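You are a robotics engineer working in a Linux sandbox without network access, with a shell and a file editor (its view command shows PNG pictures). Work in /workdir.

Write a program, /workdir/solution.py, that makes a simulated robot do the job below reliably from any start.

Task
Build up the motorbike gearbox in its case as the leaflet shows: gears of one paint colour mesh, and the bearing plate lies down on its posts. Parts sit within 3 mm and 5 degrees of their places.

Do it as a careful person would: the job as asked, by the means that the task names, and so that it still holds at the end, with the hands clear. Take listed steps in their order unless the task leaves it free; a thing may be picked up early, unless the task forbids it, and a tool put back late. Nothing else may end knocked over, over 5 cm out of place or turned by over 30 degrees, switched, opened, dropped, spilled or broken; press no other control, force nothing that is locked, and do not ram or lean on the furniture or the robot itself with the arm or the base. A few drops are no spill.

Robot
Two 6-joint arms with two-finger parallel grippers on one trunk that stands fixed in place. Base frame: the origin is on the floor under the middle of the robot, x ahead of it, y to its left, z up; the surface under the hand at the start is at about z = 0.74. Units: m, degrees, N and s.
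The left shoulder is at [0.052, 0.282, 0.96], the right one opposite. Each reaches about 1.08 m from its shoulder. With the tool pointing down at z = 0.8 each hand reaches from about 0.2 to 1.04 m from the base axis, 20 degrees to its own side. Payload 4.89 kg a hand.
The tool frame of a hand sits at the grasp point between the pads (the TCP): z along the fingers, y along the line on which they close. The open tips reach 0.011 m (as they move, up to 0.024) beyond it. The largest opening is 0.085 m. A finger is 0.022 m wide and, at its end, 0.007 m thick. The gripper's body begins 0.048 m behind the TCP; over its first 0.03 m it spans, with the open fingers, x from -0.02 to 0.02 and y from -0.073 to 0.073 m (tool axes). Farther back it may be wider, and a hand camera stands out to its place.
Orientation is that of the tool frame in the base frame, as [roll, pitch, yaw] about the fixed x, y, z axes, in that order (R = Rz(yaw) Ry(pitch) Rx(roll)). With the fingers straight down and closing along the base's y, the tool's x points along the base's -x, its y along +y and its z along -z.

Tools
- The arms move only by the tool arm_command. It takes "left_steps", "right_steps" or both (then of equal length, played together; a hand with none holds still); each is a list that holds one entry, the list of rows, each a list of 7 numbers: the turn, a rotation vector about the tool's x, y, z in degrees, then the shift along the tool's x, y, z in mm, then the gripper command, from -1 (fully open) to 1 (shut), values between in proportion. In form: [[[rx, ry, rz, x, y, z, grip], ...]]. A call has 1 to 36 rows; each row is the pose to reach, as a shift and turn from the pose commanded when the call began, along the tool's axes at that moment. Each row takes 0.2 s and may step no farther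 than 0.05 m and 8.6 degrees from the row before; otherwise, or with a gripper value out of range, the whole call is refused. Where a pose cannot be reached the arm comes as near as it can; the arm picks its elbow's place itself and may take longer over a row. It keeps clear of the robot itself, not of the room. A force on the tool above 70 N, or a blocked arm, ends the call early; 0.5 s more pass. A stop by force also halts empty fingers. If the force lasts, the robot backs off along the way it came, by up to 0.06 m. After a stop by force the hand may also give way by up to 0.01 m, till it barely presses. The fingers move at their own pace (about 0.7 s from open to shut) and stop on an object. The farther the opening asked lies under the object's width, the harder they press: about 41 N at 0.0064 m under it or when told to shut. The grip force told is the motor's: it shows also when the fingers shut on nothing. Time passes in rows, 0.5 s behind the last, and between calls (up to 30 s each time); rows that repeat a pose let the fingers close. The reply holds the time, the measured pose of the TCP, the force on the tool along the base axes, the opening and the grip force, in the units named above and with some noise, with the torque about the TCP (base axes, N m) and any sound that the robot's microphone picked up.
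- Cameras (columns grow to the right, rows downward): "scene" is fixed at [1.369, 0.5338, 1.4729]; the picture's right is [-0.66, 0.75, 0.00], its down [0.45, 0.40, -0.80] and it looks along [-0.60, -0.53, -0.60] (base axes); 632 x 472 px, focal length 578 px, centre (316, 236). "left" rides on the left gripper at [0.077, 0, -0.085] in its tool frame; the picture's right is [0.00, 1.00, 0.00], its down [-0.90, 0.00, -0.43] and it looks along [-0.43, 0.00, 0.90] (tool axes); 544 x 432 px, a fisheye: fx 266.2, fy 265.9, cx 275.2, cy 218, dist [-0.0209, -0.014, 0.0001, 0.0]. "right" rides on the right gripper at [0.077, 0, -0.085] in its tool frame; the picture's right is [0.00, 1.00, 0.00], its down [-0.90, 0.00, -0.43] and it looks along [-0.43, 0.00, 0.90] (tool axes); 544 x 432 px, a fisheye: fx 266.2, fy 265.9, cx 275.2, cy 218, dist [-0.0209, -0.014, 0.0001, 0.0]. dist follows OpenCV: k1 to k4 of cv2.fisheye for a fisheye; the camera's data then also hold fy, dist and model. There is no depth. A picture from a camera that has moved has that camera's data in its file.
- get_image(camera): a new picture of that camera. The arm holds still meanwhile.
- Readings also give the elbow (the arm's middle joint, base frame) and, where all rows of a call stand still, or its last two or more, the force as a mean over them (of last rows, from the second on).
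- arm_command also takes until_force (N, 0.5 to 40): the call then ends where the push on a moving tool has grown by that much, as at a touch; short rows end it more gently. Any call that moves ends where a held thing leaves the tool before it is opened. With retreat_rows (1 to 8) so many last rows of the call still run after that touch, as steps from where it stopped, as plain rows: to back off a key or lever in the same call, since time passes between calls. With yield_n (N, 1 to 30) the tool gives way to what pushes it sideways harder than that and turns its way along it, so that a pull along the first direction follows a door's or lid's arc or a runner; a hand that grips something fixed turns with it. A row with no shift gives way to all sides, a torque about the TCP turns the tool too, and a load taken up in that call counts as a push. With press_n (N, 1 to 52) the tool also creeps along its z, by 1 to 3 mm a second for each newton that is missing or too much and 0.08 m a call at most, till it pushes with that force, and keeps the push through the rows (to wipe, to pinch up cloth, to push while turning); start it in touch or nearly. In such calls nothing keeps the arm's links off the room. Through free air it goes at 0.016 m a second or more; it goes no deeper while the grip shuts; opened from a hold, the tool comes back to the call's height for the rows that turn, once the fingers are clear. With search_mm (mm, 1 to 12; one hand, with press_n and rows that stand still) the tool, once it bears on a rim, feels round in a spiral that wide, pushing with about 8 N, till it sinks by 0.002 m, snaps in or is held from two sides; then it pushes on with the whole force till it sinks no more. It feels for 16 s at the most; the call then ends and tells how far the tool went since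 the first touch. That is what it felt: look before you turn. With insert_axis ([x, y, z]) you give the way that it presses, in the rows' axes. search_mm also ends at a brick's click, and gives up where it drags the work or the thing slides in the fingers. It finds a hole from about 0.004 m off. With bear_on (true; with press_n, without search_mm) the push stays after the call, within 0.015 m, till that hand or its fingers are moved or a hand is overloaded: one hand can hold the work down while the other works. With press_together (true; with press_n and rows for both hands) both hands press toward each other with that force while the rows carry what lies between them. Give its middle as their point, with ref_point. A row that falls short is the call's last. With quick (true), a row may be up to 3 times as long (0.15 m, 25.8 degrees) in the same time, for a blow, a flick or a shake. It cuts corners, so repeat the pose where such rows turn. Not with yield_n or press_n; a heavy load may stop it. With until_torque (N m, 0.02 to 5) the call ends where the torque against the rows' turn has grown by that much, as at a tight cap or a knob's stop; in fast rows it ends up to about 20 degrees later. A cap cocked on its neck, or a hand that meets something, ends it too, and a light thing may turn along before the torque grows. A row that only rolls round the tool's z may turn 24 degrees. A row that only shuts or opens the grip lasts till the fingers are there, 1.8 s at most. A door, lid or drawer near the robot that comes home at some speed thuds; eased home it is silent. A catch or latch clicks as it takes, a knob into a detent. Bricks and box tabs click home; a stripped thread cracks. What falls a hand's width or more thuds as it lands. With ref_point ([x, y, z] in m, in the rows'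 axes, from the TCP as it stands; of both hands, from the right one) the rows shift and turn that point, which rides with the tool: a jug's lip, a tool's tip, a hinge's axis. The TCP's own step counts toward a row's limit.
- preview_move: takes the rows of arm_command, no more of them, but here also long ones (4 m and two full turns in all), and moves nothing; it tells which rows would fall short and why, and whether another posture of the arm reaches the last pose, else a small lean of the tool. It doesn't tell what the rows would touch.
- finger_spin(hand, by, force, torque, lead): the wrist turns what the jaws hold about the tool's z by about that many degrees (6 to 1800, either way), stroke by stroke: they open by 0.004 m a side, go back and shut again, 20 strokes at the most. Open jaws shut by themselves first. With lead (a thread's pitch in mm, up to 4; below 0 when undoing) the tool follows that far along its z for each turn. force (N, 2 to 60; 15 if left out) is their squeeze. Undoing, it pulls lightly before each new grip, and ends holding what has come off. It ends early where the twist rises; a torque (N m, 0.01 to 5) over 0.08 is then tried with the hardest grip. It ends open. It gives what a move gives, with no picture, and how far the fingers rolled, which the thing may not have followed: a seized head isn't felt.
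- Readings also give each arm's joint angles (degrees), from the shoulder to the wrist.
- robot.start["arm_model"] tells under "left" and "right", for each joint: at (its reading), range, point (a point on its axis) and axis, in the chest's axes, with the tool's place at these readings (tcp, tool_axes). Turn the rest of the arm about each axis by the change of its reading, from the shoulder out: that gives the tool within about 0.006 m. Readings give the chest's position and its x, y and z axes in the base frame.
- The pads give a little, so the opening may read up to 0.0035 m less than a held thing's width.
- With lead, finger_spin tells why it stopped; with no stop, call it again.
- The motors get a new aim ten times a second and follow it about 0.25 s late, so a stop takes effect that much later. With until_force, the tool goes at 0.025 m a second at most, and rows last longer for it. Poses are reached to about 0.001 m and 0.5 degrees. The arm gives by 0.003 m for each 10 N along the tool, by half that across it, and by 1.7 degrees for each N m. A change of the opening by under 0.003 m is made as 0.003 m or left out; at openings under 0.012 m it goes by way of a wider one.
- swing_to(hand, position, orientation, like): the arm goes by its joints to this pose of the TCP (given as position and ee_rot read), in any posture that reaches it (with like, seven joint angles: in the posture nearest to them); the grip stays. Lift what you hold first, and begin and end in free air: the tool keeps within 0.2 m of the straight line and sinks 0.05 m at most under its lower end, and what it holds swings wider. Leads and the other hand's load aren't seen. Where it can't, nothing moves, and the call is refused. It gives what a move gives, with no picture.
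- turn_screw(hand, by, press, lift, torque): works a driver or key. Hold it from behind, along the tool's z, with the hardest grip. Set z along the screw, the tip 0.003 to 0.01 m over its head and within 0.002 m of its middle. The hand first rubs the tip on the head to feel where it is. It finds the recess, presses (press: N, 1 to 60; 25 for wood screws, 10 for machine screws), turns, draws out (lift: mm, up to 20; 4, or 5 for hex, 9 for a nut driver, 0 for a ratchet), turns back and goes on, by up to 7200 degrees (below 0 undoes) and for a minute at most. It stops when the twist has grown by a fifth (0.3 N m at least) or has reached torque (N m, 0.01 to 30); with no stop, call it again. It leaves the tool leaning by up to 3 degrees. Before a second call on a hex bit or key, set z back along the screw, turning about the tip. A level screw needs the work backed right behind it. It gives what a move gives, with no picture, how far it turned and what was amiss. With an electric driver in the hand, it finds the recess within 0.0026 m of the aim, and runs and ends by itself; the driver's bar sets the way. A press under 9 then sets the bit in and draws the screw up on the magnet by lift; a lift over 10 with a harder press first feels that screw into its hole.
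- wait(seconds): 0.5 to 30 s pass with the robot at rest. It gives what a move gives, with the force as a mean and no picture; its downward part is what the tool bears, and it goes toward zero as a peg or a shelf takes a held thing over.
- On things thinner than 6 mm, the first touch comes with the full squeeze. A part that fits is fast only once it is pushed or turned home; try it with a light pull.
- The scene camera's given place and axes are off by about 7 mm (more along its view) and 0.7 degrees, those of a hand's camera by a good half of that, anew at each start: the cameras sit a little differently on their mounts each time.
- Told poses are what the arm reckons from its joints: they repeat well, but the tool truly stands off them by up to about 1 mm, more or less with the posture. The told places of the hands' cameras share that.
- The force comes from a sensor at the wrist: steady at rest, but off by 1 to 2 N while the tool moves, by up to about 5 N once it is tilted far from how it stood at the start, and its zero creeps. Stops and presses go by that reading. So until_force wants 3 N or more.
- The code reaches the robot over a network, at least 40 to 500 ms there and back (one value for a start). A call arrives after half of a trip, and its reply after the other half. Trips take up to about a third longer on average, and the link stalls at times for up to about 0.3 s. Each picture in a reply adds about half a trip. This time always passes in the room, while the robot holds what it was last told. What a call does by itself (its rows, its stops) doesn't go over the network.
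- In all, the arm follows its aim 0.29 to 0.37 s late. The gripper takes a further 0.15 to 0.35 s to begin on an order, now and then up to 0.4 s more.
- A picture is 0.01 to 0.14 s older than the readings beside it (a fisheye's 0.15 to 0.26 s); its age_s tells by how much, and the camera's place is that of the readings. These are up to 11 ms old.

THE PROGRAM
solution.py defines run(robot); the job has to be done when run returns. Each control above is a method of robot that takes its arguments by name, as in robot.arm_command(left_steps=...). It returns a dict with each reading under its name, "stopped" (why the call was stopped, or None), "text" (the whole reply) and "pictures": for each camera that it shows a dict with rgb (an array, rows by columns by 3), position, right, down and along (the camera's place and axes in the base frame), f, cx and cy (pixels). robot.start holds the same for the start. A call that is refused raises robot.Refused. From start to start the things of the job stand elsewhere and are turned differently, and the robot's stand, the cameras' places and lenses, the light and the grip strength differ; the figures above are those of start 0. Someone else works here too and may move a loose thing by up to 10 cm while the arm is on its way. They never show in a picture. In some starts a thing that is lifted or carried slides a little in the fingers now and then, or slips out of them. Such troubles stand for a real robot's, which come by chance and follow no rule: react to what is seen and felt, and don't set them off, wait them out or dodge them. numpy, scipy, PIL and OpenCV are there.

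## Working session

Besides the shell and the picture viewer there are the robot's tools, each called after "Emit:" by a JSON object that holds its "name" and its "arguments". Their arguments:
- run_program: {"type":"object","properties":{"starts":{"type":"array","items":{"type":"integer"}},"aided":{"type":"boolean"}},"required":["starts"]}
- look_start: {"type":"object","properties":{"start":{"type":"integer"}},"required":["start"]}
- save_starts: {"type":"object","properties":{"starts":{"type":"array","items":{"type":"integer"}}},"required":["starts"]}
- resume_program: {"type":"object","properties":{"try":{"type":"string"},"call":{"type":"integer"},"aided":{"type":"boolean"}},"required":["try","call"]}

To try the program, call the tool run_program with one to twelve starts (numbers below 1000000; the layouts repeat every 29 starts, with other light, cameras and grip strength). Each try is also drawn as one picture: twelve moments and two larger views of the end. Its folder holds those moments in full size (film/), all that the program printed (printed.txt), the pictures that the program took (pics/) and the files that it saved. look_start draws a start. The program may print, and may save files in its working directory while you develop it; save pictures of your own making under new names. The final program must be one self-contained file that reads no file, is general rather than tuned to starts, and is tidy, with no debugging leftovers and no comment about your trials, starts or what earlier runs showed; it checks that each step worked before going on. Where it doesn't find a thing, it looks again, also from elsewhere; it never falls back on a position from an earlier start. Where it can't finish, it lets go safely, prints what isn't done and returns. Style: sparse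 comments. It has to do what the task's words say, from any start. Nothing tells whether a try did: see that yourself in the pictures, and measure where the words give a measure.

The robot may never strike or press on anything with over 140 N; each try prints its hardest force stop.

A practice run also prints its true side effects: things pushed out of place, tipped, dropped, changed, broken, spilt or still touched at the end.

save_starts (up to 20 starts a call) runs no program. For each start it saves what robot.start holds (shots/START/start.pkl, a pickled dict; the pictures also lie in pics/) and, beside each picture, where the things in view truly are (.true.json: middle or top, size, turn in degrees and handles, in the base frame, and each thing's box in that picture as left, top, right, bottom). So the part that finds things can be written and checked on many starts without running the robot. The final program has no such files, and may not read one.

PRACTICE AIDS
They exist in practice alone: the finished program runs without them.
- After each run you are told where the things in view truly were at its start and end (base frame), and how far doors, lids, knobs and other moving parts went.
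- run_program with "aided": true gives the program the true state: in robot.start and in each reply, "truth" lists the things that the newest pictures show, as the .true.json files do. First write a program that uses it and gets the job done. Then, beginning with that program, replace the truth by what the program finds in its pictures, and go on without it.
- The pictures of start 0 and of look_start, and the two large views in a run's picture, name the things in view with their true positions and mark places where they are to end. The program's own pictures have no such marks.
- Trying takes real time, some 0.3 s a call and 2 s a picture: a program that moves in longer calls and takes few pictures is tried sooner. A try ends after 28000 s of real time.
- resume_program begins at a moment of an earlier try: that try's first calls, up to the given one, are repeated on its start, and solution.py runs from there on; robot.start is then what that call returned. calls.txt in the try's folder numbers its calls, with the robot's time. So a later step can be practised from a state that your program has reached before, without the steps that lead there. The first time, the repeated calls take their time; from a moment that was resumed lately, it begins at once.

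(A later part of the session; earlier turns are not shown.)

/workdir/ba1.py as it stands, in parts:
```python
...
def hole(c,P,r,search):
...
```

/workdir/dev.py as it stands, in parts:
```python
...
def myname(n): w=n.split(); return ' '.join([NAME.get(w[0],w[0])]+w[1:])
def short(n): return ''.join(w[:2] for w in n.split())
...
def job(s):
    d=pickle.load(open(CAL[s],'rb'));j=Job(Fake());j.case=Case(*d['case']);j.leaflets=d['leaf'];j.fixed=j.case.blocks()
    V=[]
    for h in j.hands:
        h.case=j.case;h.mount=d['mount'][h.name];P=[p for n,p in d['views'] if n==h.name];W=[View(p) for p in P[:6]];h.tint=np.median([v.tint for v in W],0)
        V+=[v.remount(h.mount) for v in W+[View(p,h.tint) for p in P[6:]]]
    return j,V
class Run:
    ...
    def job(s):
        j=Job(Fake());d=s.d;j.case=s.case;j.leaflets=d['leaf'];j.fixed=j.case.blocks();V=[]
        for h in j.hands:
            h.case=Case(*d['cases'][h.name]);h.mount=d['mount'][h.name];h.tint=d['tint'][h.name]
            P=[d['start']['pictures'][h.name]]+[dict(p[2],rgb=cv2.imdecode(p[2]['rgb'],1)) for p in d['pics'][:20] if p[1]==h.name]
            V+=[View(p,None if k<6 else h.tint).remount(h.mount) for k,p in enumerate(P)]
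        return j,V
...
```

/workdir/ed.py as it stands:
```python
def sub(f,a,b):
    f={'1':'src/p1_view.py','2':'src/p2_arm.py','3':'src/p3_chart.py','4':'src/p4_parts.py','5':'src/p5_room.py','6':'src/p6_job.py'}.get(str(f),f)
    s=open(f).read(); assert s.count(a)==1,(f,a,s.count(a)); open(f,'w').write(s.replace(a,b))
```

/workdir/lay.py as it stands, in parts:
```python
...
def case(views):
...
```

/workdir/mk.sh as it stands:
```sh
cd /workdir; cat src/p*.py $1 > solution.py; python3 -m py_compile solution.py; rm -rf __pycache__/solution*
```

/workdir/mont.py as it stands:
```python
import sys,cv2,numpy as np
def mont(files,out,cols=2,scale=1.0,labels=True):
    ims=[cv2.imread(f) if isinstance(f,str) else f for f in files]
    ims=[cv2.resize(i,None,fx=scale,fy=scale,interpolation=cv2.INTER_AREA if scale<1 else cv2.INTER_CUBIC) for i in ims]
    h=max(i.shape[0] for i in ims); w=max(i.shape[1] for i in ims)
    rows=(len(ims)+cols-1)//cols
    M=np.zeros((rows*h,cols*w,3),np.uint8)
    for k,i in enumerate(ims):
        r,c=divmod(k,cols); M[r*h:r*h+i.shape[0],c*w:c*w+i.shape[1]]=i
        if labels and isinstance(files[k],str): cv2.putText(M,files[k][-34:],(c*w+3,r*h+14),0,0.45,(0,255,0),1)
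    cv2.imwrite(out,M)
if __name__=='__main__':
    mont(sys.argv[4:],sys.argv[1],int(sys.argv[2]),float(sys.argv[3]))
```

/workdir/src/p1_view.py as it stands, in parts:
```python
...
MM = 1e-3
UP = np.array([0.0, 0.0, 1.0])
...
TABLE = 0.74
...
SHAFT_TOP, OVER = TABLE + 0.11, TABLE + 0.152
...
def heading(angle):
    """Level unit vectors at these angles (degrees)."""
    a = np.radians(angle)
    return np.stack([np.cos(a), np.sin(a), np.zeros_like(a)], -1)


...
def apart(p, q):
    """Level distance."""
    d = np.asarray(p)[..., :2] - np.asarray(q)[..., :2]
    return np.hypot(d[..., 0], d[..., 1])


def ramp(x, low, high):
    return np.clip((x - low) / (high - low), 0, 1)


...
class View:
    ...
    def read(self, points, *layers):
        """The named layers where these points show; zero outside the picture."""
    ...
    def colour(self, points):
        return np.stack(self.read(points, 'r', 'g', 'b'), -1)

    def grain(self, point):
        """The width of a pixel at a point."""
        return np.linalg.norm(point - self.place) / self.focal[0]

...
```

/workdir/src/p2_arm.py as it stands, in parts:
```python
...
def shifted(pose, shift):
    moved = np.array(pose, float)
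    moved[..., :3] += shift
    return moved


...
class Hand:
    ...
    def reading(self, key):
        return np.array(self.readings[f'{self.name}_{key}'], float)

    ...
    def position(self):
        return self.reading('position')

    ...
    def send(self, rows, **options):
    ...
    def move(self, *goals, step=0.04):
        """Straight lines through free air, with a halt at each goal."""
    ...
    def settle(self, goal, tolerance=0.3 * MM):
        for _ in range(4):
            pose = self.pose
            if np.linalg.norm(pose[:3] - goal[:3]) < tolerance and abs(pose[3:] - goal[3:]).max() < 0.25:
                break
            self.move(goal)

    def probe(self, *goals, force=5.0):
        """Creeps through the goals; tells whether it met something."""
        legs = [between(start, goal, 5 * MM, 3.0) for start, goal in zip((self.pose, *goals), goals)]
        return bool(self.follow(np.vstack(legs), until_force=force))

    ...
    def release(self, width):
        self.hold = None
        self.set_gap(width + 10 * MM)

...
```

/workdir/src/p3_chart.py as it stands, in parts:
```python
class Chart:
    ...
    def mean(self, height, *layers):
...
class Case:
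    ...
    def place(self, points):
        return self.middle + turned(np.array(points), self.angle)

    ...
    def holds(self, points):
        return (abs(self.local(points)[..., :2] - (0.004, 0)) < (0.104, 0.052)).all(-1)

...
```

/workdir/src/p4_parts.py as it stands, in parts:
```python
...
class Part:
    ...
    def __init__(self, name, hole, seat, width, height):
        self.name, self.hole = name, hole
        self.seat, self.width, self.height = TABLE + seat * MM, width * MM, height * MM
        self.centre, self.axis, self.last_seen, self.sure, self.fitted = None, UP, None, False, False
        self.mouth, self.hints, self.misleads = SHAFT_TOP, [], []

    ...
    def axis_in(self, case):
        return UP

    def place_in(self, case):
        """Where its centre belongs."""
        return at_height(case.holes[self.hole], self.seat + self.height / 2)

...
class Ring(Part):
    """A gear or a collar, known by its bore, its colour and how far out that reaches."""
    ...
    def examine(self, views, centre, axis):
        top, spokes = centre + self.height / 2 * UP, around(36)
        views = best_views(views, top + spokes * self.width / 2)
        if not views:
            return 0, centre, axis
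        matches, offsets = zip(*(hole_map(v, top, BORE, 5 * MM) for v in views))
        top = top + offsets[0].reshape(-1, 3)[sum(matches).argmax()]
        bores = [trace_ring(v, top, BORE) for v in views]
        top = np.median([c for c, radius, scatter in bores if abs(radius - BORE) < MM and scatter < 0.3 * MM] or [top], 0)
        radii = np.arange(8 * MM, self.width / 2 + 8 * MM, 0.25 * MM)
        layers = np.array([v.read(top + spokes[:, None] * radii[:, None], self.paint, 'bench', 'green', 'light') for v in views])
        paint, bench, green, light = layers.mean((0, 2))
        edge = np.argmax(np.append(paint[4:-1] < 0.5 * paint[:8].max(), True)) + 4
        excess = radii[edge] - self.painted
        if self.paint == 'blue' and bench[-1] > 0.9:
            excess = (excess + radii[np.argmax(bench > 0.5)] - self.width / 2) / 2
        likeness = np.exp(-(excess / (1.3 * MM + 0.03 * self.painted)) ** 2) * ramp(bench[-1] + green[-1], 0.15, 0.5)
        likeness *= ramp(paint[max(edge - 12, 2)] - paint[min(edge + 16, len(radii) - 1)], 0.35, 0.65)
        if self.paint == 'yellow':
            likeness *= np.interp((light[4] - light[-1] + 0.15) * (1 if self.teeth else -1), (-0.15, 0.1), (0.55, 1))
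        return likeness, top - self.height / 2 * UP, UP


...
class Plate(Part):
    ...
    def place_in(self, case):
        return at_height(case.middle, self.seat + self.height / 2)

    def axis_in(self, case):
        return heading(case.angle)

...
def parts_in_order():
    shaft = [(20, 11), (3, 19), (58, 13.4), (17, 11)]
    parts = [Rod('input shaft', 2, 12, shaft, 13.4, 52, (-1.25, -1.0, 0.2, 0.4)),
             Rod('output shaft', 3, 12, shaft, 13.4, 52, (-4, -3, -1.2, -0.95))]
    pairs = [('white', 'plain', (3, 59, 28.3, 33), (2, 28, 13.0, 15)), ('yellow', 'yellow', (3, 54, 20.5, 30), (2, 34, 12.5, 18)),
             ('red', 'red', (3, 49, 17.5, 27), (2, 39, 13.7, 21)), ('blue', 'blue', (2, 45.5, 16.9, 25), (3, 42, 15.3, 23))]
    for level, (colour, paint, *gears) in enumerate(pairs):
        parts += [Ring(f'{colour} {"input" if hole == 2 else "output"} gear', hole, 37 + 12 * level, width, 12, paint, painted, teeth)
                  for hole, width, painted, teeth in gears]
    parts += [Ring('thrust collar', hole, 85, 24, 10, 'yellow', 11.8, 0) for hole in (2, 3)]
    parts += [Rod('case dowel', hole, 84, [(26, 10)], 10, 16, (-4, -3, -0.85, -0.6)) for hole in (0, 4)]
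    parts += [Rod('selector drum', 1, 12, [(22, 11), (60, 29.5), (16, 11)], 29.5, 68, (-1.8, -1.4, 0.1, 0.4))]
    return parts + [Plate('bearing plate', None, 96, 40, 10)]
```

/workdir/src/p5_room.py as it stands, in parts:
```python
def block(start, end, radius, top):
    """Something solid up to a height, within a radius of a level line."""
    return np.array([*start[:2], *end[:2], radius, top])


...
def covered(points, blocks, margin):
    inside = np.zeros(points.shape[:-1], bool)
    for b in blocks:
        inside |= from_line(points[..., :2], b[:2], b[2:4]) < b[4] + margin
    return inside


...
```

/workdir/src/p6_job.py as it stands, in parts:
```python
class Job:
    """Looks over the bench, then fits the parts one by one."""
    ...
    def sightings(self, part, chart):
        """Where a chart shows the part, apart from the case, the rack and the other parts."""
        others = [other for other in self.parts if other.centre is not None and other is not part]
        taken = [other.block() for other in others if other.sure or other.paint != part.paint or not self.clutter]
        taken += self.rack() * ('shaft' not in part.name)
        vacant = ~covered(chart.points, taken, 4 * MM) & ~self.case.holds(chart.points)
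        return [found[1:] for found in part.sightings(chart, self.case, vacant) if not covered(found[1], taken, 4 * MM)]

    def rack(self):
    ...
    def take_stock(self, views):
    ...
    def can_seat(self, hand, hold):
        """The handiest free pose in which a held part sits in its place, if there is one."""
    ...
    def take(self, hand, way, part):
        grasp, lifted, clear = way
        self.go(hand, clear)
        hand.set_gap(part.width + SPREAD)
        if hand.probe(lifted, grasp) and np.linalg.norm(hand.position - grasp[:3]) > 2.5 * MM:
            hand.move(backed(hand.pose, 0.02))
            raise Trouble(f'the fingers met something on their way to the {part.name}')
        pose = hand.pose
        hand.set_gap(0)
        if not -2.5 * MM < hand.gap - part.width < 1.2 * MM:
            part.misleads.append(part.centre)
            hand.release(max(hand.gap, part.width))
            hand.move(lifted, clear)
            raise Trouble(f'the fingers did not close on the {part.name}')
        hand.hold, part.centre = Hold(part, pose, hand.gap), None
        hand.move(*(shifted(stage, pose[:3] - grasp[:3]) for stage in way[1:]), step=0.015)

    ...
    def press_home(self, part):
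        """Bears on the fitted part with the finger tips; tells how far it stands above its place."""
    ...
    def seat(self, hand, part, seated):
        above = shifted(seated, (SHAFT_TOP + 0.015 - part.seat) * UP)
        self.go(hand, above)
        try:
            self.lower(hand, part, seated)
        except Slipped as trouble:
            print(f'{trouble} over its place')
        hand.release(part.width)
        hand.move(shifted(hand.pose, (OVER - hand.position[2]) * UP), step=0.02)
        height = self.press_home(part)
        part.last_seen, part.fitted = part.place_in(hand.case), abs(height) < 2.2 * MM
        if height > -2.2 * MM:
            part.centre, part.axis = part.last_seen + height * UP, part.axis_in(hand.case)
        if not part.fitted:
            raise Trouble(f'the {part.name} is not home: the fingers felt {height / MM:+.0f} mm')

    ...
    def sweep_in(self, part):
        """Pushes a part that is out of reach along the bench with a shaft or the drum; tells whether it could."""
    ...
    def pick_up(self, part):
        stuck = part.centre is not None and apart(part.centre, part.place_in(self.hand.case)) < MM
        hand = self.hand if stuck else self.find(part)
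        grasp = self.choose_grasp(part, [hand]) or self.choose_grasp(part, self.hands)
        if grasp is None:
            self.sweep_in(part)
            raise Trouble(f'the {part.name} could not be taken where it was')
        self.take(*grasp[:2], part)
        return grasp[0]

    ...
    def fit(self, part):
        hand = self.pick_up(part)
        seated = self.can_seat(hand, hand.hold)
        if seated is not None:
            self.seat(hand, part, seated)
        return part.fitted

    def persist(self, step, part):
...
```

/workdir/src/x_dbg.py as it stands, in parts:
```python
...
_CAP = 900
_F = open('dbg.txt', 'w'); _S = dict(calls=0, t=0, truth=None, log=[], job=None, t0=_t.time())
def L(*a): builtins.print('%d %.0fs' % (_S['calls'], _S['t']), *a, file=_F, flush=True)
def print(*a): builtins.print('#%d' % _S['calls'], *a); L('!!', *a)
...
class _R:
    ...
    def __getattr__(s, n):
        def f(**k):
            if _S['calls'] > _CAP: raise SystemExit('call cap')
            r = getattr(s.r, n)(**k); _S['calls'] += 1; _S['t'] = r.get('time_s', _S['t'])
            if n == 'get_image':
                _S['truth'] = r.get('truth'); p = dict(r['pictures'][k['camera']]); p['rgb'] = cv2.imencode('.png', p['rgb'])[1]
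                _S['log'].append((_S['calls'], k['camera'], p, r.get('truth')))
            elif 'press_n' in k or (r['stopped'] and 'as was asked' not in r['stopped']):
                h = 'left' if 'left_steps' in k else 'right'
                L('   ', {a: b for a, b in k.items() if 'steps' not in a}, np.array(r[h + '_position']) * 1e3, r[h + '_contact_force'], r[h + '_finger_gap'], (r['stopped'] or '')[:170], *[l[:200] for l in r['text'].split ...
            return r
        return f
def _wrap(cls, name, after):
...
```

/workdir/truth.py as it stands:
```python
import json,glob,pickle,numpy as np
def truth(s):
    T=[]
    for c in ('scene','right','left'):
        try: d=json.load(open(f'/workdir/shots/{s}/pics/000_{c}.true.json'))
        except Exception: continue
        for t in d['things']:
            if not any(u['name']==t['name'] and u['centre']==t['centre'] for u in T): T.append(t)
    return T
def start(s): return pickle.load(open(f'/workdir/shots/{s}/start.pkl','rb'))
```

```bash
cd /workdir && python3 - <<'E'
from ed import sub
sub(4,"""        layers = np.array([v.read(top + spokes[:, None] * radii[:, None], self.paint, 'bench', 'green', 'light') for v in views])
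        paint, bench, green, light = layers.mean((0, 2))
""","""        layers = np.array([v.read(top + spokes[:, None] * radii[:, None], self.paint, 'bench', 'green') for v in views])
        paint, bench, green = layers.mean((0, 2))
""")
sub(4,"""            likeness *= np.interp((light[4] - light[-1] + 0.15) * (1 if self.teeth else -1), (-0.15, 0.1), (0.55, 1))
""","""            brass = np.mean([v.brassy(top + spokes * 9.7 * MM) for v in views])
            likeness *= 1 - 0.75 * (brass if self.teeth else 1 - brass)
""")
sub(1,"""    def grain(self, point):""","""    def brassy(self, points):
        \"\"\"Whether a yellow is that of brass (1) or that of paint (0).\"\"\"
        log = np.log(self.colour(points).mean(0) + 4)
        red, blue = log[::2] - log[1] - self.tint
        return ramp(red / max(-blue, 0.1), 0.06, 0.1)

    def grain(self, point):""")
sub(6,"""        vacant = ~covered(chart.points, taken, 4 * MM) & ~self.case.holds(chart.points)
""","""        vacant = ~covered(chart.points, taken, 4 * MM) & ~self.case.holds(chart.points)
        vacant &= np.min([apart(chart.points, hand.base) for hand in self.hands], 0) < 1.14
""")
sub(6,"""        if hand.probe(lifted, grasp) and np.linalg.norm(hand.position - grasp[:3]) > 2.5 * MM:
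""","""        hand.probe(lifted, grasp)
        if np.linalg.norm(hand.position - grasp[:3]) > 2.5 * MM:
""")
sub(6,"""        hand.release(part.width)
        hand.move(shifted(hand.pose, (OVER - hand.position[2]) * UP), step=0.02)
        height = self.press_home(part)
        part.last_seen, part.fitted = part.place_in(hand.case), abs(height) < 2.2 * MM
        if height > -2.2 * MM:
            part.centre, part.axis = part.last_seen + height * UP, part.axis_in(hand.case)
""","""        part.let_go = True
        hand.release(part.width)
        hand.move(shifted(hand.pose, (OVER - hand.position[2]) * UP), step=0.02)

    def confirm(self, part):
        height, part.let_go = self.press_home(part), False
        part.last_seen, part.fitted = part.place_in(self.hand.case), abs(height) < 2.2 * MM
        if height > -2.2 * MM:
            part.centre, part.axis = part.last_seen + height * UP, part.axis_in(self.hand.case)
""")
sub(6,"""        hand = self.pick_up(part)
        seated = self.can_seat(hand, hand.hold)
        if seated is not None:
            self.seat(hand, part, seated)
        return part.fitted
""","""        if not part.let_go:
            hand = self.pick_up(part)
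            seated = self.can_seat(hand, hand.hold)
            if seated is None:
                return False
            self.seat(hand, part, seated)
        self.confirm(part)
        return True
""")
sub(4,"""        self.centre, self.axis, self.last_seen, self.sure, self.fitted = None, UP, None, False, False
""","""        self.centre, self.axis, self.last_seen = None, UP, None
        self.sure = self.let_go = self.fitted = False
""")
sub(4,"hole, 37 + 12 * level, width","hole, 36.5 + 12 * level, width")
sub(4,"Ring('thrust collar', hole, 85,","Ring('thrust collar', hole, 84.3,")
sub(6,"""        if grasp is None:
            self.sweep_in(part)
            raise Trouble""","""        if grasp is None:
            if not self.sweep_in(part):
                part.misleads.append(part.centre)
            raise Trouble""")
sub('src/x_dbg.py',"""            return r
        return f""","""            if n == 'arm_command':
                h = 'left' if 'left_steps' in k else 'right'; w = k[h + '_steps'][0]
                builtins.print(_S['calls'], h[0], len(w), np.array(w[-1]), *[f'{a}={b}' for a, b in k.items() if 'steps' not in a], '->', np.array(r[h + '_position']) * 1e3, r[h + '_ee_rot'], r[h + '_contact_force'], r[h + '_finger_gap'], (r['stopped'] or '')[:110], *[l[:150] for l in r['text'].split('\\n') if l.startswith(('heard', 'search', 'sound'))], file=_A, flush=True)
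            return r
        return f""")
sub('src/x_dbg.py',"_F = open('dbg.txt', 'w');","_F = open('dbg.txt', 'w'); _A = open('all.txt', 'w');")
open('src/x_end.py','w').write('''
_per = Job.persist
Job.persist = lambda s, f, p: None if isinstance(p, Ring) else _per(s, f, p)
_CAP = 420
''')
E
sh mk.sh "src/x_dbg.py src/x_end.py" && python3 - <<'E'
from dev import *
for name in ('018_start0','018_start1'):
    r=Run(name);j,V=r.job();t0=time.time();j.take_stock(V);T=truth(int(name.split('start')[1])%29);o=[]
    for p in j.parts:
        e=99 if p.centre is None else min([np.linalg.norm(p.centre-t['centre']) for t in T if myname(t['name'])==p.name]+[9])
        if e>.0028: o.append('%s %s'%(short(p.name),'none' if e==99 else '%.1f %s%s'%(e*1e3,p.centre,'_'*int(p.lying))))
    print(name,'%.0fs'%(time.time()-t0),len(j.leaflets),' | '.join(o))
E
```

```text
018_start0 18s 3 
018_start1 21s 3 
```

Emit:
{"name": "run_program", "arguments": {"starts": [1,4,12,18], "aided": true}}

```text
start 1: the program ran to its end; ended at 432 s after 216 calls; force stops 0; side effects: none; picture: runs/024_start1/film.png
truly, at the start (base frame, m): input shaft middle [0.783, -0.182, 0.795], turned -79.0 degrees; output shaft middle [0.729, -0.192, 0.795], turned -79.0 degrees; selector drum middle [0.75, -0.328, 0.789], turned 114.0 degrees; first input gear middle [0.501, -0.102, 0.746], turned 35.0 degrees; first output gear middle [0.563, 0.152, 0.746], turned 174.0 degrees; second input gear middle [0.536, -0.039, 0.746], turned -58.0 degrees; second output gear middle [0.879, 0.022, 0.746], turned 42.0 degrees; third input gear middle [0.868, 0.276, 0.746], turned 128.0 degrees; third output gear middle [0.614, -0.057, 0.746], turned -164.0 degrees; fourth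 input gear middle [0.74, 0.25, 0.746], turned -44.0 degrees; fourth output gear middle [0.527, 0.262, 0.746], turned 34.0 degrees; thrust collar middle [0.863, -0.177, 0.745], turned -70.0 degrees; case dowel middle [0.558, -0.291, 0.753], turned -124.0 degrees; thrust collar middle [0.872, -0.051, 0.745], turned 146.0 degrees; case dowel middle [0.619, 0.044, 0.753], turned -25.0 degrees; bearing plate middle [0.781, -0.265, 0.745], turned 6.0 degrees
truly, at the end (base frame, m): input shaft middle [0.742, -0.012, 0.801], turned -153.0 degrees; output shaft middle [0.746, -0.052, 0.801], turned -79.0 degrees; selector drum middle [0.75, -0.328, 0.789], turned 114.0 degrees; first input gear middle [0.501, -0.102, 0.746], turned 35.0 degrees; first output gear middle [0.563, 0.152, 0.746], turned 174.0 degrees; second input gear middle [0.536, -0.039, 0.746], turned -58.0 degrees; second output gear middle [0.879, 0.022, 0.746], turned 42.0 degrees; third input gear middle [0.868, 0.276, 0.746], turned 128.0 degrees; third output gear middle [0.614, -0.057, 0.746], turned -164.0 degrees; fourth input gear middle [0.74, 0.25, 0.746], turned -44.0 degrees; fourth output gear middle [0.527, 0.262, 0.746], turned 34.0 degrees; thrust collar middle [0.863, -0.177, 0.745], turned -70.0 degrees; case dowel middle [0.558, -0.291, 0.753], turned -124.0 degrees; thrust collar middle [0.872, -0.051, 0.745], turned 146.0 degrees; case dowel middle [0.734, 0.066, 0.837], turned -28.0 degrees; bearing plate middle [0.781, -0.265, 0.745], turned 6.0 degrees
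#142 Trying again: the right arm fell short of its aim (out of reach).
#148 Trying again: the right arm fell short of its aim (out of reach).
#158 Trying again: the right arm fell short of its aim (out of reach).
#165 Trying again: the right arm fell short of its aim (out of reach).
#171 Trying again: the right arm fell short of its aim (out of reach).
#178 Trying again: the right arm fell short of its aim (out of reach).
#184 Trying again: the right arm fell short of its aim (out of reach).
#190 Trying again: the right arm fell short of its aim (out of reach).
#197 Trying again: the right arm fell short of its aim (out of reach).
#203 Trying again: the right arm fell short of its aim (out of reach).
#209 Trying again: the right arm fell short of its aim (out of reach).
#215 Trying again: the right arm fell short of its aim (out of reach).
#215 Stopped: too many tries with the case dowel.
#216 Not fitted: white output gear, white input gear, yellow output gear, yellow input gear, red output gear, red input gear, blue input gear, blue output gear, thrust collar, thrust collar, case dowel, case dowel, selector drum, bearing plate.

start 4: the program ran to its end; ended at 433 s after 219 calls; force stops 0; side effects: none; picture: runs/024_start4/film.png
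truly, at the start (base frame, m): input shaft middle [0.867, -0.127, 0.795], turned -84.0 degrees; output shaft middle [0.813, -0.133, 0.795], turned -84.0 degrees; selector drum middle [0.891, 0.061, 0.755], turned -93.0 degrees; first input gear middle [0.695, 0.247, 0.746], turned 126.0 degrees; first output gear middle [0.831, 0.272, 0.746], turned 127.0 degrees; second input gear middle [0.893, 0.125, 0.746], turned 74.0 degrees; second output gear middle [0.806, 0.169, 0.746], turned 107.0 degrees; third input gear middle [0.604, 0.138, 0.746], turned -12.0 degrees; third output gear middle [0.633, 0.043, 0.746], turned 69.0 degrees; fourth input gear middle [0.528, 0.192, 0.746], turned 167.0 degrees; fourth output gear middle [0.698, 0.183, 0.746], turned 21.0 degrees; thrust collar middle [0.886, -0.057, 0.745], turned 77.0 degrees; case dowel middle [0.545, 0.002, 0.753], turned -156.0 degrees; thrust collar middle [0.658, -0.051, 0.745], turned 59.0 degrees; case dowel middle [0.951, -0.186, 0.753], turned -137.0 degrees; bearing plate middle [0.71, -0.25, 0.745], turned -141.0 degrees
truly, at the end (base frame, m): input shaft middle [0.77, 0.029, 0.801], turned -167.0 degrees; output shaft middle [0.774, -0.011, 0.801], turned -88.0 degrees; selector drum middle [0.891, 0.061, 0.755], turned -93.0 degrees; first input gear middle [0.695, 0.247, 0.746], turned 126.0 degrees; first output gear middle [0.831, 0.272, 0.746], turned 127.0 degrees; second input gear middle [0.893, 0.125, 0.746], turned 74.0 degrees; second output gear middle [0.806, 0.169, 0.746], turned 107.0 degrees; third input gear middle [0.604, 0.138, 0.746], turned -12.0 degrees; third output gear middle [0.633, 0.043, 0.746], turned 69.0 degrees; fourth input gear middle [0.528, 0.192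, 0.746], turned 167.0 degrees; fourth output gear middle [0.698, 0.183, 0.746], turned 21.0 degrees; thrust collar middle [0.886, -0.057, 0.745], turned 77.0 degrees; case dowel middle [0.545, 0.002, 0.753], turned -156.0 degrees; thrust collar middle [0.658, -0.051, 0.745], turned 59.0 degrees; case dowel middle [0.761, 0.107, 0.837], turned -69.0 degrees; bearing plate middle [0.71, -0.25, 0.745], turned -141.0 degrees
#132 Trying again: the right arm fell short of its aim (out of reach).
#139 Trying again: the right arm fell short of its aim (out of reach).
#149 Trying again: the right arm fell short of its aim (out of reach).
#158 Trying again: the right arm fell short of its aim (out of reach).
#164 Trying again: the right arm fell short of its aim (out of reach).
#174 Trying again: the right arm fell short of its aim (out of reach).
#180 Trying again: the right arm fell short of its aim (out of reach).
#186 Trying again: the right arm fell short of its aim (out of reach).
#192 Trying again: the right arm fell short of its aim (out of reach).
#198 Trying again: the right arm fell short of its aim (out of reach).
#208 Trying again: the right arm fell short of its aim (out of reach).
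#218 Trying again: the right arm fell short of its aim (out of reach).
#218 Stopped: too many tries with the case dowel.
#219 Not fitted: white output gear, white input gear, yellow output gear, yellow input gear, red output gear, red input gear, blue input gear, blue output gear, thrust collar, thrust collar, case dowel, case dowel, selector drum, bearing plate.

start 12: the program ran to its end; ended at 434 s after 238 calls; force stops 0; side effects: none; picture: runs/024_start12/film.png
truly, at the start (base frame, m): input shaft middle [0.639, 0.075, 0.795], turned 85.0 degrees; output shaft middle [0.694, 0.071, 0.795], turned 85.0 degrees; selector drum middle [0.931, 0.092, 0.789], turned -15.0 degrees; first input gear middle [0.868, -0.263, 0.746], turned -100.0 degrees; first output gear middle [0.924, -0.453, 0.746], turned -106.0 degrees; second input gear middle [0.958, -0.184, 0.746], turned -29.0 degrees; second output gear middle [0.589, -0.002, 0.746], turned -48.0 degrees; third input gear middle [0.703, -0.368, 0.746], turned 142.0 degrees; third output gear middle [0.581, -0.271, 0.746], turned 96.0 degrees; fourth input gear middle [0.855, -0.033, 0.746], turned 95.0 degrees; fourth output gear middle [0.56, -0.127, 0.746], turned -27.0 degrees; thrust collar middle [0.834, -0.306, 0.745], turned 175.0 degrees; case dowel middle [0.92, -0.078, 0.753], turned 75.0 degrees; thrust collar middle [0.694, -0.276, 0.745], turned 31.0 degrees; case dowel middle [0.664, -0.095, 0.759], turned 56.0 degrees; bearing plate middle [0.731, 0.154, 0.745], turned 166.0 degrees
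truly, at the end (base frame, m): input shaft middle [0.722, -0.118, 0.801], turned 169.0 degrees; output shaft middle [0.724, -0.077, 0.801], turned 82.0 degrees; selector drum middle [0.931, 0.092, 0.789], turned -15.0 degrees; first input gear middle [0.868, -0.263, 0.746], turned -100.0 degrees; first output gear middle [0.924, -0.453, 0.746], turned -106.0 degrees; second input gear middle [0.958, -0.184, 0.746], turned -29.0 degrees; second output gear middle [0.589, -0.002, 0.746], turned -48.0 degrees; third input gear middle [0.703, -0.368, 0.746], turned 142.0 degrees; third output gear middle [0.581, -0.271, 0.746], turned 96.0 degrees; fourth input gear middle [0.855, -0.033, 0.746], turned 95.0 degrees; fourth output gear middle [0.56, -0.127, 0.746], turned -27.0 degrees; thrust collar middle [0.834, -0.306, 0.745], turned 175.0 degrees; case dowel middle [0.717, -0.196, 0.837], turned 143.0 degrees; thrust collar middle [0.694, -0.276, 0.745], turned 31.0 degrees; case dowel middle [0.664, -0.095, 0.759], turned 56.0 degrees; bearing plate middle [0.731, 0.154, 0.745], turned 166.0 degrees
#164 Trying again: the right arm fell short of its aim (out of reach).
#174 Trying again: the right arm fell short of its aim (out of reach).
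#180 Trying again: the right arm fell short of its aim (out of reach).
#186 Trying again: the right arm fell short of its aim (out of reach).
#192 Trying again: the right arm fell short of its aim (out of reach).
#199 Trying again: the right arm fell short of its aim (out of reach).
#206 Trying again: the right arm fell short of its aim (out of reach).
#212 Trying again: the right arm fell short of its aim (out of reach).
#222 Trying again: the right arm fell short of its aim (out of reach).
#229 Trying again: the right arm fell short of its aim (out of reach).
#237 Trying again: the right arm fell short of its aim (out of reach).
#237 Stopped: too many tries with the case dowel.
#238 Not fitted: white output gear, white input gear, yellow output gear, yellow input gear, red output gear, red input gear, blue input gear, blue output gear, thrust collar, thrust collar, case dowel, case dowel, selector drum, bearing plate.

start 18: the program ran to its end; ended at 420 s after 233 calls; force stops 0; side effects: none; picture: runs/024_start18/film.png
truly, at the start (base frame, m): input shaft middle [0.693, 0.106, 0.795], turned 87.0 degrees; output shaft middle [0.748, 0.103, 0.795], turned 87.0 degrees; selector drum middle [0.663, -0.009, 0.789], turned 71.0 degrees; first input gear middle [0.904, -0.361, 0.746], turned 3.0 degrees; first output gear middle [0.874, -0.225, 0.746], turned -2.0 degrees; second input gear middle [0.917, 0.009, 0.746], turned 80.0 degrees; second output gear middle [0.667, -0.085, 0.746], turned -50.0 degrees; third input gear middle [0.774, -0.31, 0.746], turned -80.0 degrees; third output gear middle [0.998, -0.052, 0.746], turned 56.0 degrees; fourth input gear middle [0.732, -0.245, 0.746], turned -98.0 degrees; fourth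 output gear middle [0.953, -0.224, 0.746], turned -106.0 degrees; thrust collar middle [0.881, 0.24, 0.745], turned -2.0 degrees; case dowel middle [0.872, -0.074, 0.745], turned 92.0 degrees; thrust collar middle [0.928, -0.132, 0.745], turned 59.0 degrees; case dowel middle [0.681, -0.169, 0.753], turned -13.0 degrees; bearing plate middle [0.703, 0.274, 0.745], turned 113.0 degrees
truly, at the end (base frame, m): input shaft middle [0.788, -0.074, 0.801], turned 178.0 degrees; output shaft middle [0.787, -0.033, 0.801], turned 89.0 degrees; selector drum middle [0.663, -0.009, 0.789], turned 71.0 degrees; first input gear middle [0.904, -0.361, 0.746], turned 3.0 degrees; first output gear middle [0.874, -0.225, 0.746], turned -2.0 degrees; second input gear middle [0.917, 0.009, 0.746], turned 80.0 degrees; second output gear middle [0.667, -0.085, 0.746], turned -50.0 degrees; third input gear middle [0.774, -0.31, 0.746], turned -80.0 degrees; third output gear middle [0.998, -0.052, 0.746], turned 56.0 degrees; fourth input gear middle [0.732, -0.245, 0.746], turned -98.0 degrees; fourth output gear middle [0.953, -0.224, 0.746], turned -106.0 degrees; thrust collar middle [0.881, 0.24, 0.745], turned -2.0 degrees; case dowel middle [0.872, -0.074, 0.745], turned 92.0 degrees; thrust collar middle [0.928, -0.132, 0.745], turned 59.0 degrees; case dowel middle [0.791, -0.152, 0.837], turned -11.0 degrees; bearing plate middle [0.703, 0.274, 0.745], turned 113.0 degrees
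#68 Trying again: the fingers met something on their way to the case dowel.
#148 Trying again: the right arm fell short of its aim (out of reach).
#155 Trying again: the right arm fell short of its aim (out of reach).
#161 Trying again: the right arm fell short of its aim (out of reach).
#171 Trying again: the right arm fell short of its aim (out of reach).
#177 Trying again: the right arm fell short of its aim (out of reach).
#187 Trying again: the right arm fell short of its aim (out of reach).
#197 Trying again: the right arm fell short of its aim (out of reach).
#203 Trying again: the right arm fell short of its aim (out of reach).
#213 Trying again: the right arm fell short of its aim (out of reach).
#219 Trying again: the right arm fell short of its aim (out of reach).
#225 Trying again: the right arm fell short of its aim (out of reach).
#232 Trying again: the right arm fell short of its aim (out of reach).
#232 Stopped: too many tries with the case dowel.
#233 Not fitted: white output gear, white input gear, yellow output gear, yellow input gear, red output gear, red input gear, blue input gear, blue output gear, thrust collar, thrust collar, case dowel, case dowel, selector drum, bearing plate.
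```

```bash
cd /workdir && awk '$1>=134 && $1<=149' runs/024_start1/all.txt | cut -c1-260; echo; awk '$1>=126 && $1<=133' runs/024_start4/all.txt | cut -c1-260;  echo; awk '$1>=62 && $1<=78' runs/024_start18/all.txt | cut -c1-260; head -20 runs/024_start18/dbg.txt | cut -c1-200
```

```text
134 r 2 [-0.1  0.   0.2  0.  -0.6  0.3  1. ] -> [733.6  66.4 883.8] [-179.9, 0.0, 95.9] [-0.5, -0.5, 0.5] 0.01 
135 r 2 [-0.1  0.   0.2 -0.   0.1 -0.5  1. ] -> [733.6  66.2 884.7] [-179.9, 0.0, 95.4] [-0.3, 0.1, -0.3] 0.01 
136 r 2 [-0.1 -0.  -0.3  0.2  0.2  0.4  1. ] -> [734.1  67.  883.9] [-179.9, 0.0, 95.4] [-0.8, 0.3, -0.2] 0.01 
137 r 2 [-0.1 -0.  -0.3 -0.6 -0.4 -0.4  1. ] -> [733.5  65.9 883.8] [179.6, 0.2, 95.9] [-0.4, 0.4, -0.3] 0.01 
138 r 5 [ 0.4  0.2  0.2  0.5  0.1 20.5  1. ] until_force=6 -> [733.8  66.1 874.6] [-179.9, 0.0, 95.9] [0.2, -0.1, 0.3] 0.01 stopped in row 5 (right hand): the force on the tool changed by as much as was asked; the commanded pose now l
139 r 10 [0. 0. 0. 0. 0. 0. 1.] press_n=40 search_mm=4 -> [733.1  67.2 860.8] [178.4, -0.7, 95.4] [-3.1, -0.5, 3.8] 0.0095 stopped in row 10 (right hand): it sank and bears again, or is held from two sides; the commanded pose is now 
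140 r 2 [  0.   0.   0.   0.   0. -12.   1.] -> [732.6  67.  861.6] [178.4, -0.8, 95.5] [2.5, 2.4, -18.8] 0.0095 
141 r 1 [0.  0.  0.  0.  0.  0.  0.5] -> [732.6  67.  861.7] [178.4, -0.8, 95.5] [-0.1, 0.1, 0.1] 0.0196 
142 r 3 [  1.6   0.    0.    0.4   0.8 -30.3   0.5] -> [732.8  66.9 902.4] [179.7, -0.9, 95.4] [0.3, -0.4, -1.1] 0.0196 
143 r 2 [ 0.3 -0.9 -0.3 -1.   0.8 10.4  0.5] -> [733.6  65.7 892.2] [-179.9, 0.1, 95.9] [-0.5, -0.2, -0.1] 0.0196 
144 r 1 [0. 0. 0. 0. 0. 0. 1.] -> [733.7  65.7 892.2] [-179.9, 0.1, 95.9] [-0.7, -0.3, -0.2] 0.0 
145 r 5 [-0.1  0.1  0.2  0.5  0.1 22.9  1. ] until_force=5.0 -> [734.5  66.8 880. ] [-180.0, 0.1, 95.9] [-0.1, 0.2, 0.5] 0.0 stopped in row 5 (right hand): the force on the tool changed by as much as was asked; the commanded pose now l
146 r 12 [0. 0. 0. 0. 0. 0. 1.] press_n=50 -> [734.9  66.  874. ] [179.4, -0.1, 95.9] [-7.5, -6.9, 50.7] 0.0 
147 r 2 [  0.   0.   0.   0.   0. -15.   1.] -> [735.   66.  874.1] [179.6, 0.0, 95.9] [-1.5, -2.8, 23.8] 0.0 
148 r 2 [  0.4  -0.    0.2   0.3  -1.1 -17.9   1. ] -> [733.   66.6 879.3] [-179.9, -0.1, 95.4] [-0.2, -0.4, -0.3] 0.0 
149 r 2 [ -0.1  -0.1  -0.3  -0.5   0.7 -12.7   1. ] -> [733.2  66.6 891.7] [-179.8, 0.2, 95.7] [-0.4, -0.2, -0.2] 0.0 

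126 r 2 [ 0.2  0.1 -0.   0.5  0.2 -0.1  1. ] -> [761.5 102.2 884.5] [179.9, 0.1, 96.4] [-0.3, -0.1, -0.5] 0.0099 
127 r 2 [ 0.1  0.1 -0.  -0.6  0.1 -0.3  1. ] -> [761.5 101.3 885.8] [-179.7, 0.0, 96.4] [-0.3, 0.0, -0.2] 0.0099 
128 r 5 [-0.3 -0.  -0.   0.3  0.3 22.   1. ] until_force=6 -> [761.9 101.3 872. ] [179.8, 0.0, 96.4] [1.2, 1.2, -4.8] 0.0099 stopped in row 5 (right hand): the force on the tool changed by as much as was asked; the commanded pose now l
129 r 10 [0. 0. 0. 0. 0. 0. 1.] press_n=40 search_mm=4 -> [762.2  99.6 866.9] [179.6, -1.2, 99.2] [-2.6, 17.5, 6.6] 0.0097 
130 r 2 [  0.   0.   0.   0.   0. -12.   1.] -> [762.1  98.6 867.9] [179.9, -0.7, 99.2] [0.7, 18.0, -12.5] 0.0099 
131 r 1 [0.  0.  0.  0.  0.  0.  0.5] -> [762.1  98.7 867.9] [179.9, -0.7, 99.1] [-0.4, 0.7, 0.1] 0.0196 
132 r 3 [  0.1   0.    0.    0.3   0.  -24.1   0.5] -> [763.6  91.5 898.2] [179.9, -0.2, 99.1] [-0.7, 0.0, -0.5] 0.0196 
133 r 2 [ 0.1 -0.2  2.7 15.7 -0.1  6.3  0.5] -> [761.  107.8 891.8] [-179.9, 0.2, 96.4] [-0.5, -0.7, 0.0] 0.0196 

63 r 13 [ 0.1  0.3 80.  -0.4  0.2 -0.5 -1. ] -> [871.5 -74.1 815.1] [179.9, -0.1, -178.0] [-0.2, -0.5, 0.0] 0.0853 
65 r 2 [ 0.1 -0.1  1.2  6.7  0.  11.4 -1. ] -> [865.1 -74.  803.8] [179.9, -0.1, -178.9] [-0.1, -0.3, 0.4] 0.0853 
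66 r 1 [0.  0.  0.  0.  0.  0.  0.5] -> [865.2 -74.1 803.8] [179.9, -0.1, -179.1] [0.0, -0.1, 0.3] 0.0224 
67 r 9 [ 0.1 -0.1  0.1  0.3 -0.2 38.1  0.5] until_force=5.0 -> [864.5 -74.7 770.1] [179.9, -0.1, -179.1] [-0.2, -0.1, 1.5] 0.0224 stopped in row 9 (right hand): the force on the tool changed by as much as was asked; the commanded pose now l
68 r 2 [  0.1   0.    0.   -0.    0.  -20.    0.5] -> [864.6 -74.9 789.9] [-179.8, 0.3, -179.1] [0.1, -0.5, -0.1] 0.0224 
69 r 16 [ -0.4   0.1 -79.9  -7.4   0.5 -25.1   0.5] -> [871.7 -73.5 815. ] [179.7, 0.0, -99.4] [0.0, -0.3, 0.5] 0.0224 
70 r 1 [ 0.  0.  0.  0.  0.  0. -1.] -> [871.8 -73.5 815. ] [179.7, 0.0, -99.4] [-0.2, -0.3, 0.5] 0.0847 
72 r 13 [ 0.2 -0.2 79.8  0.7 -0.1 -0.  -1. ] -> [872.2 -74.  815.4] [-179.8, -0.1, -179.4] [-0.3, -0.5, 0.3] 0.0847 
74 r 16 [ -0.1  -0.2 -79.4 176.4 181.7 -79.9  -1. ] -> [692.6 105.2 895. ] [-179.8, -0.1, -99.9] [-0.2, -0.8, 0.2] 0.0847 
76 r 13 [-0.2  0.1 80.1 -1.1 -1.3  0.  -1. ] -> [693.9 105.6 894.9] [179.8, 0.1, -179.8] [0.0, -0.4, 0.1] 0.0847 
78 r 2 [ 0.2  0.1  0.2  0.3  0.4 18.7 -1. ] -> [694.3 106.  875.6] [-179.8, -0.2, 179.8] [0.1, -0.5, 0.7] 0.0847 
48 96s stock; missing: [] [787.6 -67.9 740. ] 91.5
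52 126s inspect selector drum 0.65 [662.6  -9.4 789. ] [0.0, 0.0, 1.0] true[ 0.4  0.4 -0. ] tilt 0 yaw 71.0
56 133s inspect output shaft 0.69 [748.2 103.3 795. ] [0.0, 0.0, 1.0] true[-0.2 -0.3 -0. ] tilt 0 yaw 87.0
60 140s inspect input shaft 0.50 [694.1 106.1 795. ] [0.0, 0.0, 1.0] true[-1.1 -0.1 -0. ] tilt 0 yaw 87.0
64 148s inspect case dowel 0.75 [871.8 -74.2 745. ] [-1.0, -0.01, 0.0] true[ 0.2  0.2 -0. ] tilt 90 yaw 92.0
68 155s !! Trying again: the fingers met something on their way to the case dowel.
73 164s inspect case dowel 0.74 [871.7 -74.2 745. ] [-1.0, 0.02, 0.0] true[ 0.3  0.2 -0. ] tilt 90 yaw 92.0
77 172s inspect input shaft 0.48 [693.6 106.1 795. ] [0.0, 0.0, 1.0] true[-0.6 -0.1 -0. ] tilt 0 yaw 87.0
82 182s   took right [693.6 106.1 822.2   0.    0. ] gap 13.9 hold [-0.1 -0.  27.7]
84 186s   slide [0. 0. 0.] true[-0.2  0.2  0.2] tilt 0 yaw 179.0
86 192s   lowered [ 0.2 -0.5 -0.1 -0.3  0.2]
92 201s   felt -0.1
97 210s inspect output shaft 0.70 [748.5 103.3 795. ] [0.0, 0.0, 1.0] true[-0.5 -0.3 -0. ] tilt 0 yaw 87.0
102 220s   took right [748.5 103.3 822.2  90.    0. ] gap 13.9 hold [ 0.1  0.  27.2]
104 223s   slide [0. 0. 0.] true[-0.7  0.2  0.5] tilt 0 yaw 89.0
110 234s   lowered [ 0.2  0.   0.   0.2 -0. ]
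120 247s   felt -0.3
125 256s inspect case dowel 0.85 [ 681.4 -169.3  753. ] [0.0, 0.0, 1.0] true[-0.4  0.3 -0. ] tilt 0 yaw -13.0
130 266s   took right [ 681.4 -169.3  780.2   90.     0. ] gap 9.9 hold [ 0.1  0.  26.9]
132 268s   slide [0. 0. 0.] true[-0.5  0.2 -0.7] tilt 1 yaw -11.0
```

```bash
cd /workdir && python3 - <<'E'
from ed import sub
sub(2,"""        pose = self.pose
        self.send([[0.0] * 5 + [-0.3 * force, self.grip]] * 2)
        return pose
""","""        pose = self.pose
        for _ in range(5):
            push = self.reading('contact_force') @ self.axes
            if np.linalg.norm(push) > 5:
                self.send([[0.0, 0.0, 0.0, *np.clip(push * (0.2, 0.2, 0.45), -25, 25).tolist(), self.grip]] * 2)
        return pose
""")
sub(2,"""    def settle(self, goal, tolerance=0.3 * MM):
        for _ in range(4):
            pose = self.pose
            if np.linalg.norm(pose[:3] - goal[:3]) < tolerance and abs(pose[3:] - goal[3:]).max() < 0.25:
                break
            self.move(goal)
""","""    def settle(self, goal, tolerance=0.4 * MM):
        for _ in range(3):
            pose = self.pose
            if apart(pose, goal) > tolerance or abs(pose[3:] - goal[3:]).max() > tolerance / MM:
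                self.move(pose + 0.7 * (goal - pose))
""")
sub(3,"""        corners = self.place([(-0.097, -0.049, 0), (0.105, -0.049, 0), (0.105, 0.049, 0), (-0.097, 0.049, 0)])
        walls = [block(corners[k - 1], corners[k], 2 * MM, TABLE + 0.026) for k in range(4)]
        return walls + [block(hole, hole, radius * MM, hole[2]) for hole, radius in zip(self.holes, (10, 17, 17, 17, 10))]
""","""        blocks = [block(hole, hole, radius * MM, hole[2]) for hole, radius in zip(self.holes, (10, 17, 17, 17, 10))]
        for half, top in (((0.101, 0.049, 0), 0.026), ((0.11, 0.064, 0), 0.006)):
            corners = self.place(np.sign(heading([45, 135, 225, 315])) * half + (0.004, 0, 0))
            blocks += [block(corners[k - 1], corners[k], 2 * MM, TABLE + top) for k in range(4)]
        return blocks
""")
sub(6,"hand.settle(shifted(pose, 0.03 * UP), 0.5 * MM)","hand.settle(shifted(pose, 0.03 * UP), 0.7 * MM)")
sub(6,"hand.settle(above, 0.6 * MM)","hand.settle(above, 0.8 * MM)")
E
sh mk.sh "src/x_dbg.py src/x_end.py"; grep -h "commanded pose now l" runs/*/printed.txt | head -2 | cut -c1-500
```

```text
go right [ 352. -150.  990.] [-0.1 -0.1 39.4] [ 0.1 -0.1  0.2] [0.2, -0.6, 1.8] stopped in row 5 (right hand): the force on the tool changed by as much as was asked; the commanded pose now lies on the row's line, as far along as the tool got
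stopped in row 5 (right hand): the force on the tool changed by as much as was asked; the commanded pose now lies on the row's line, as far along as the tool got
```

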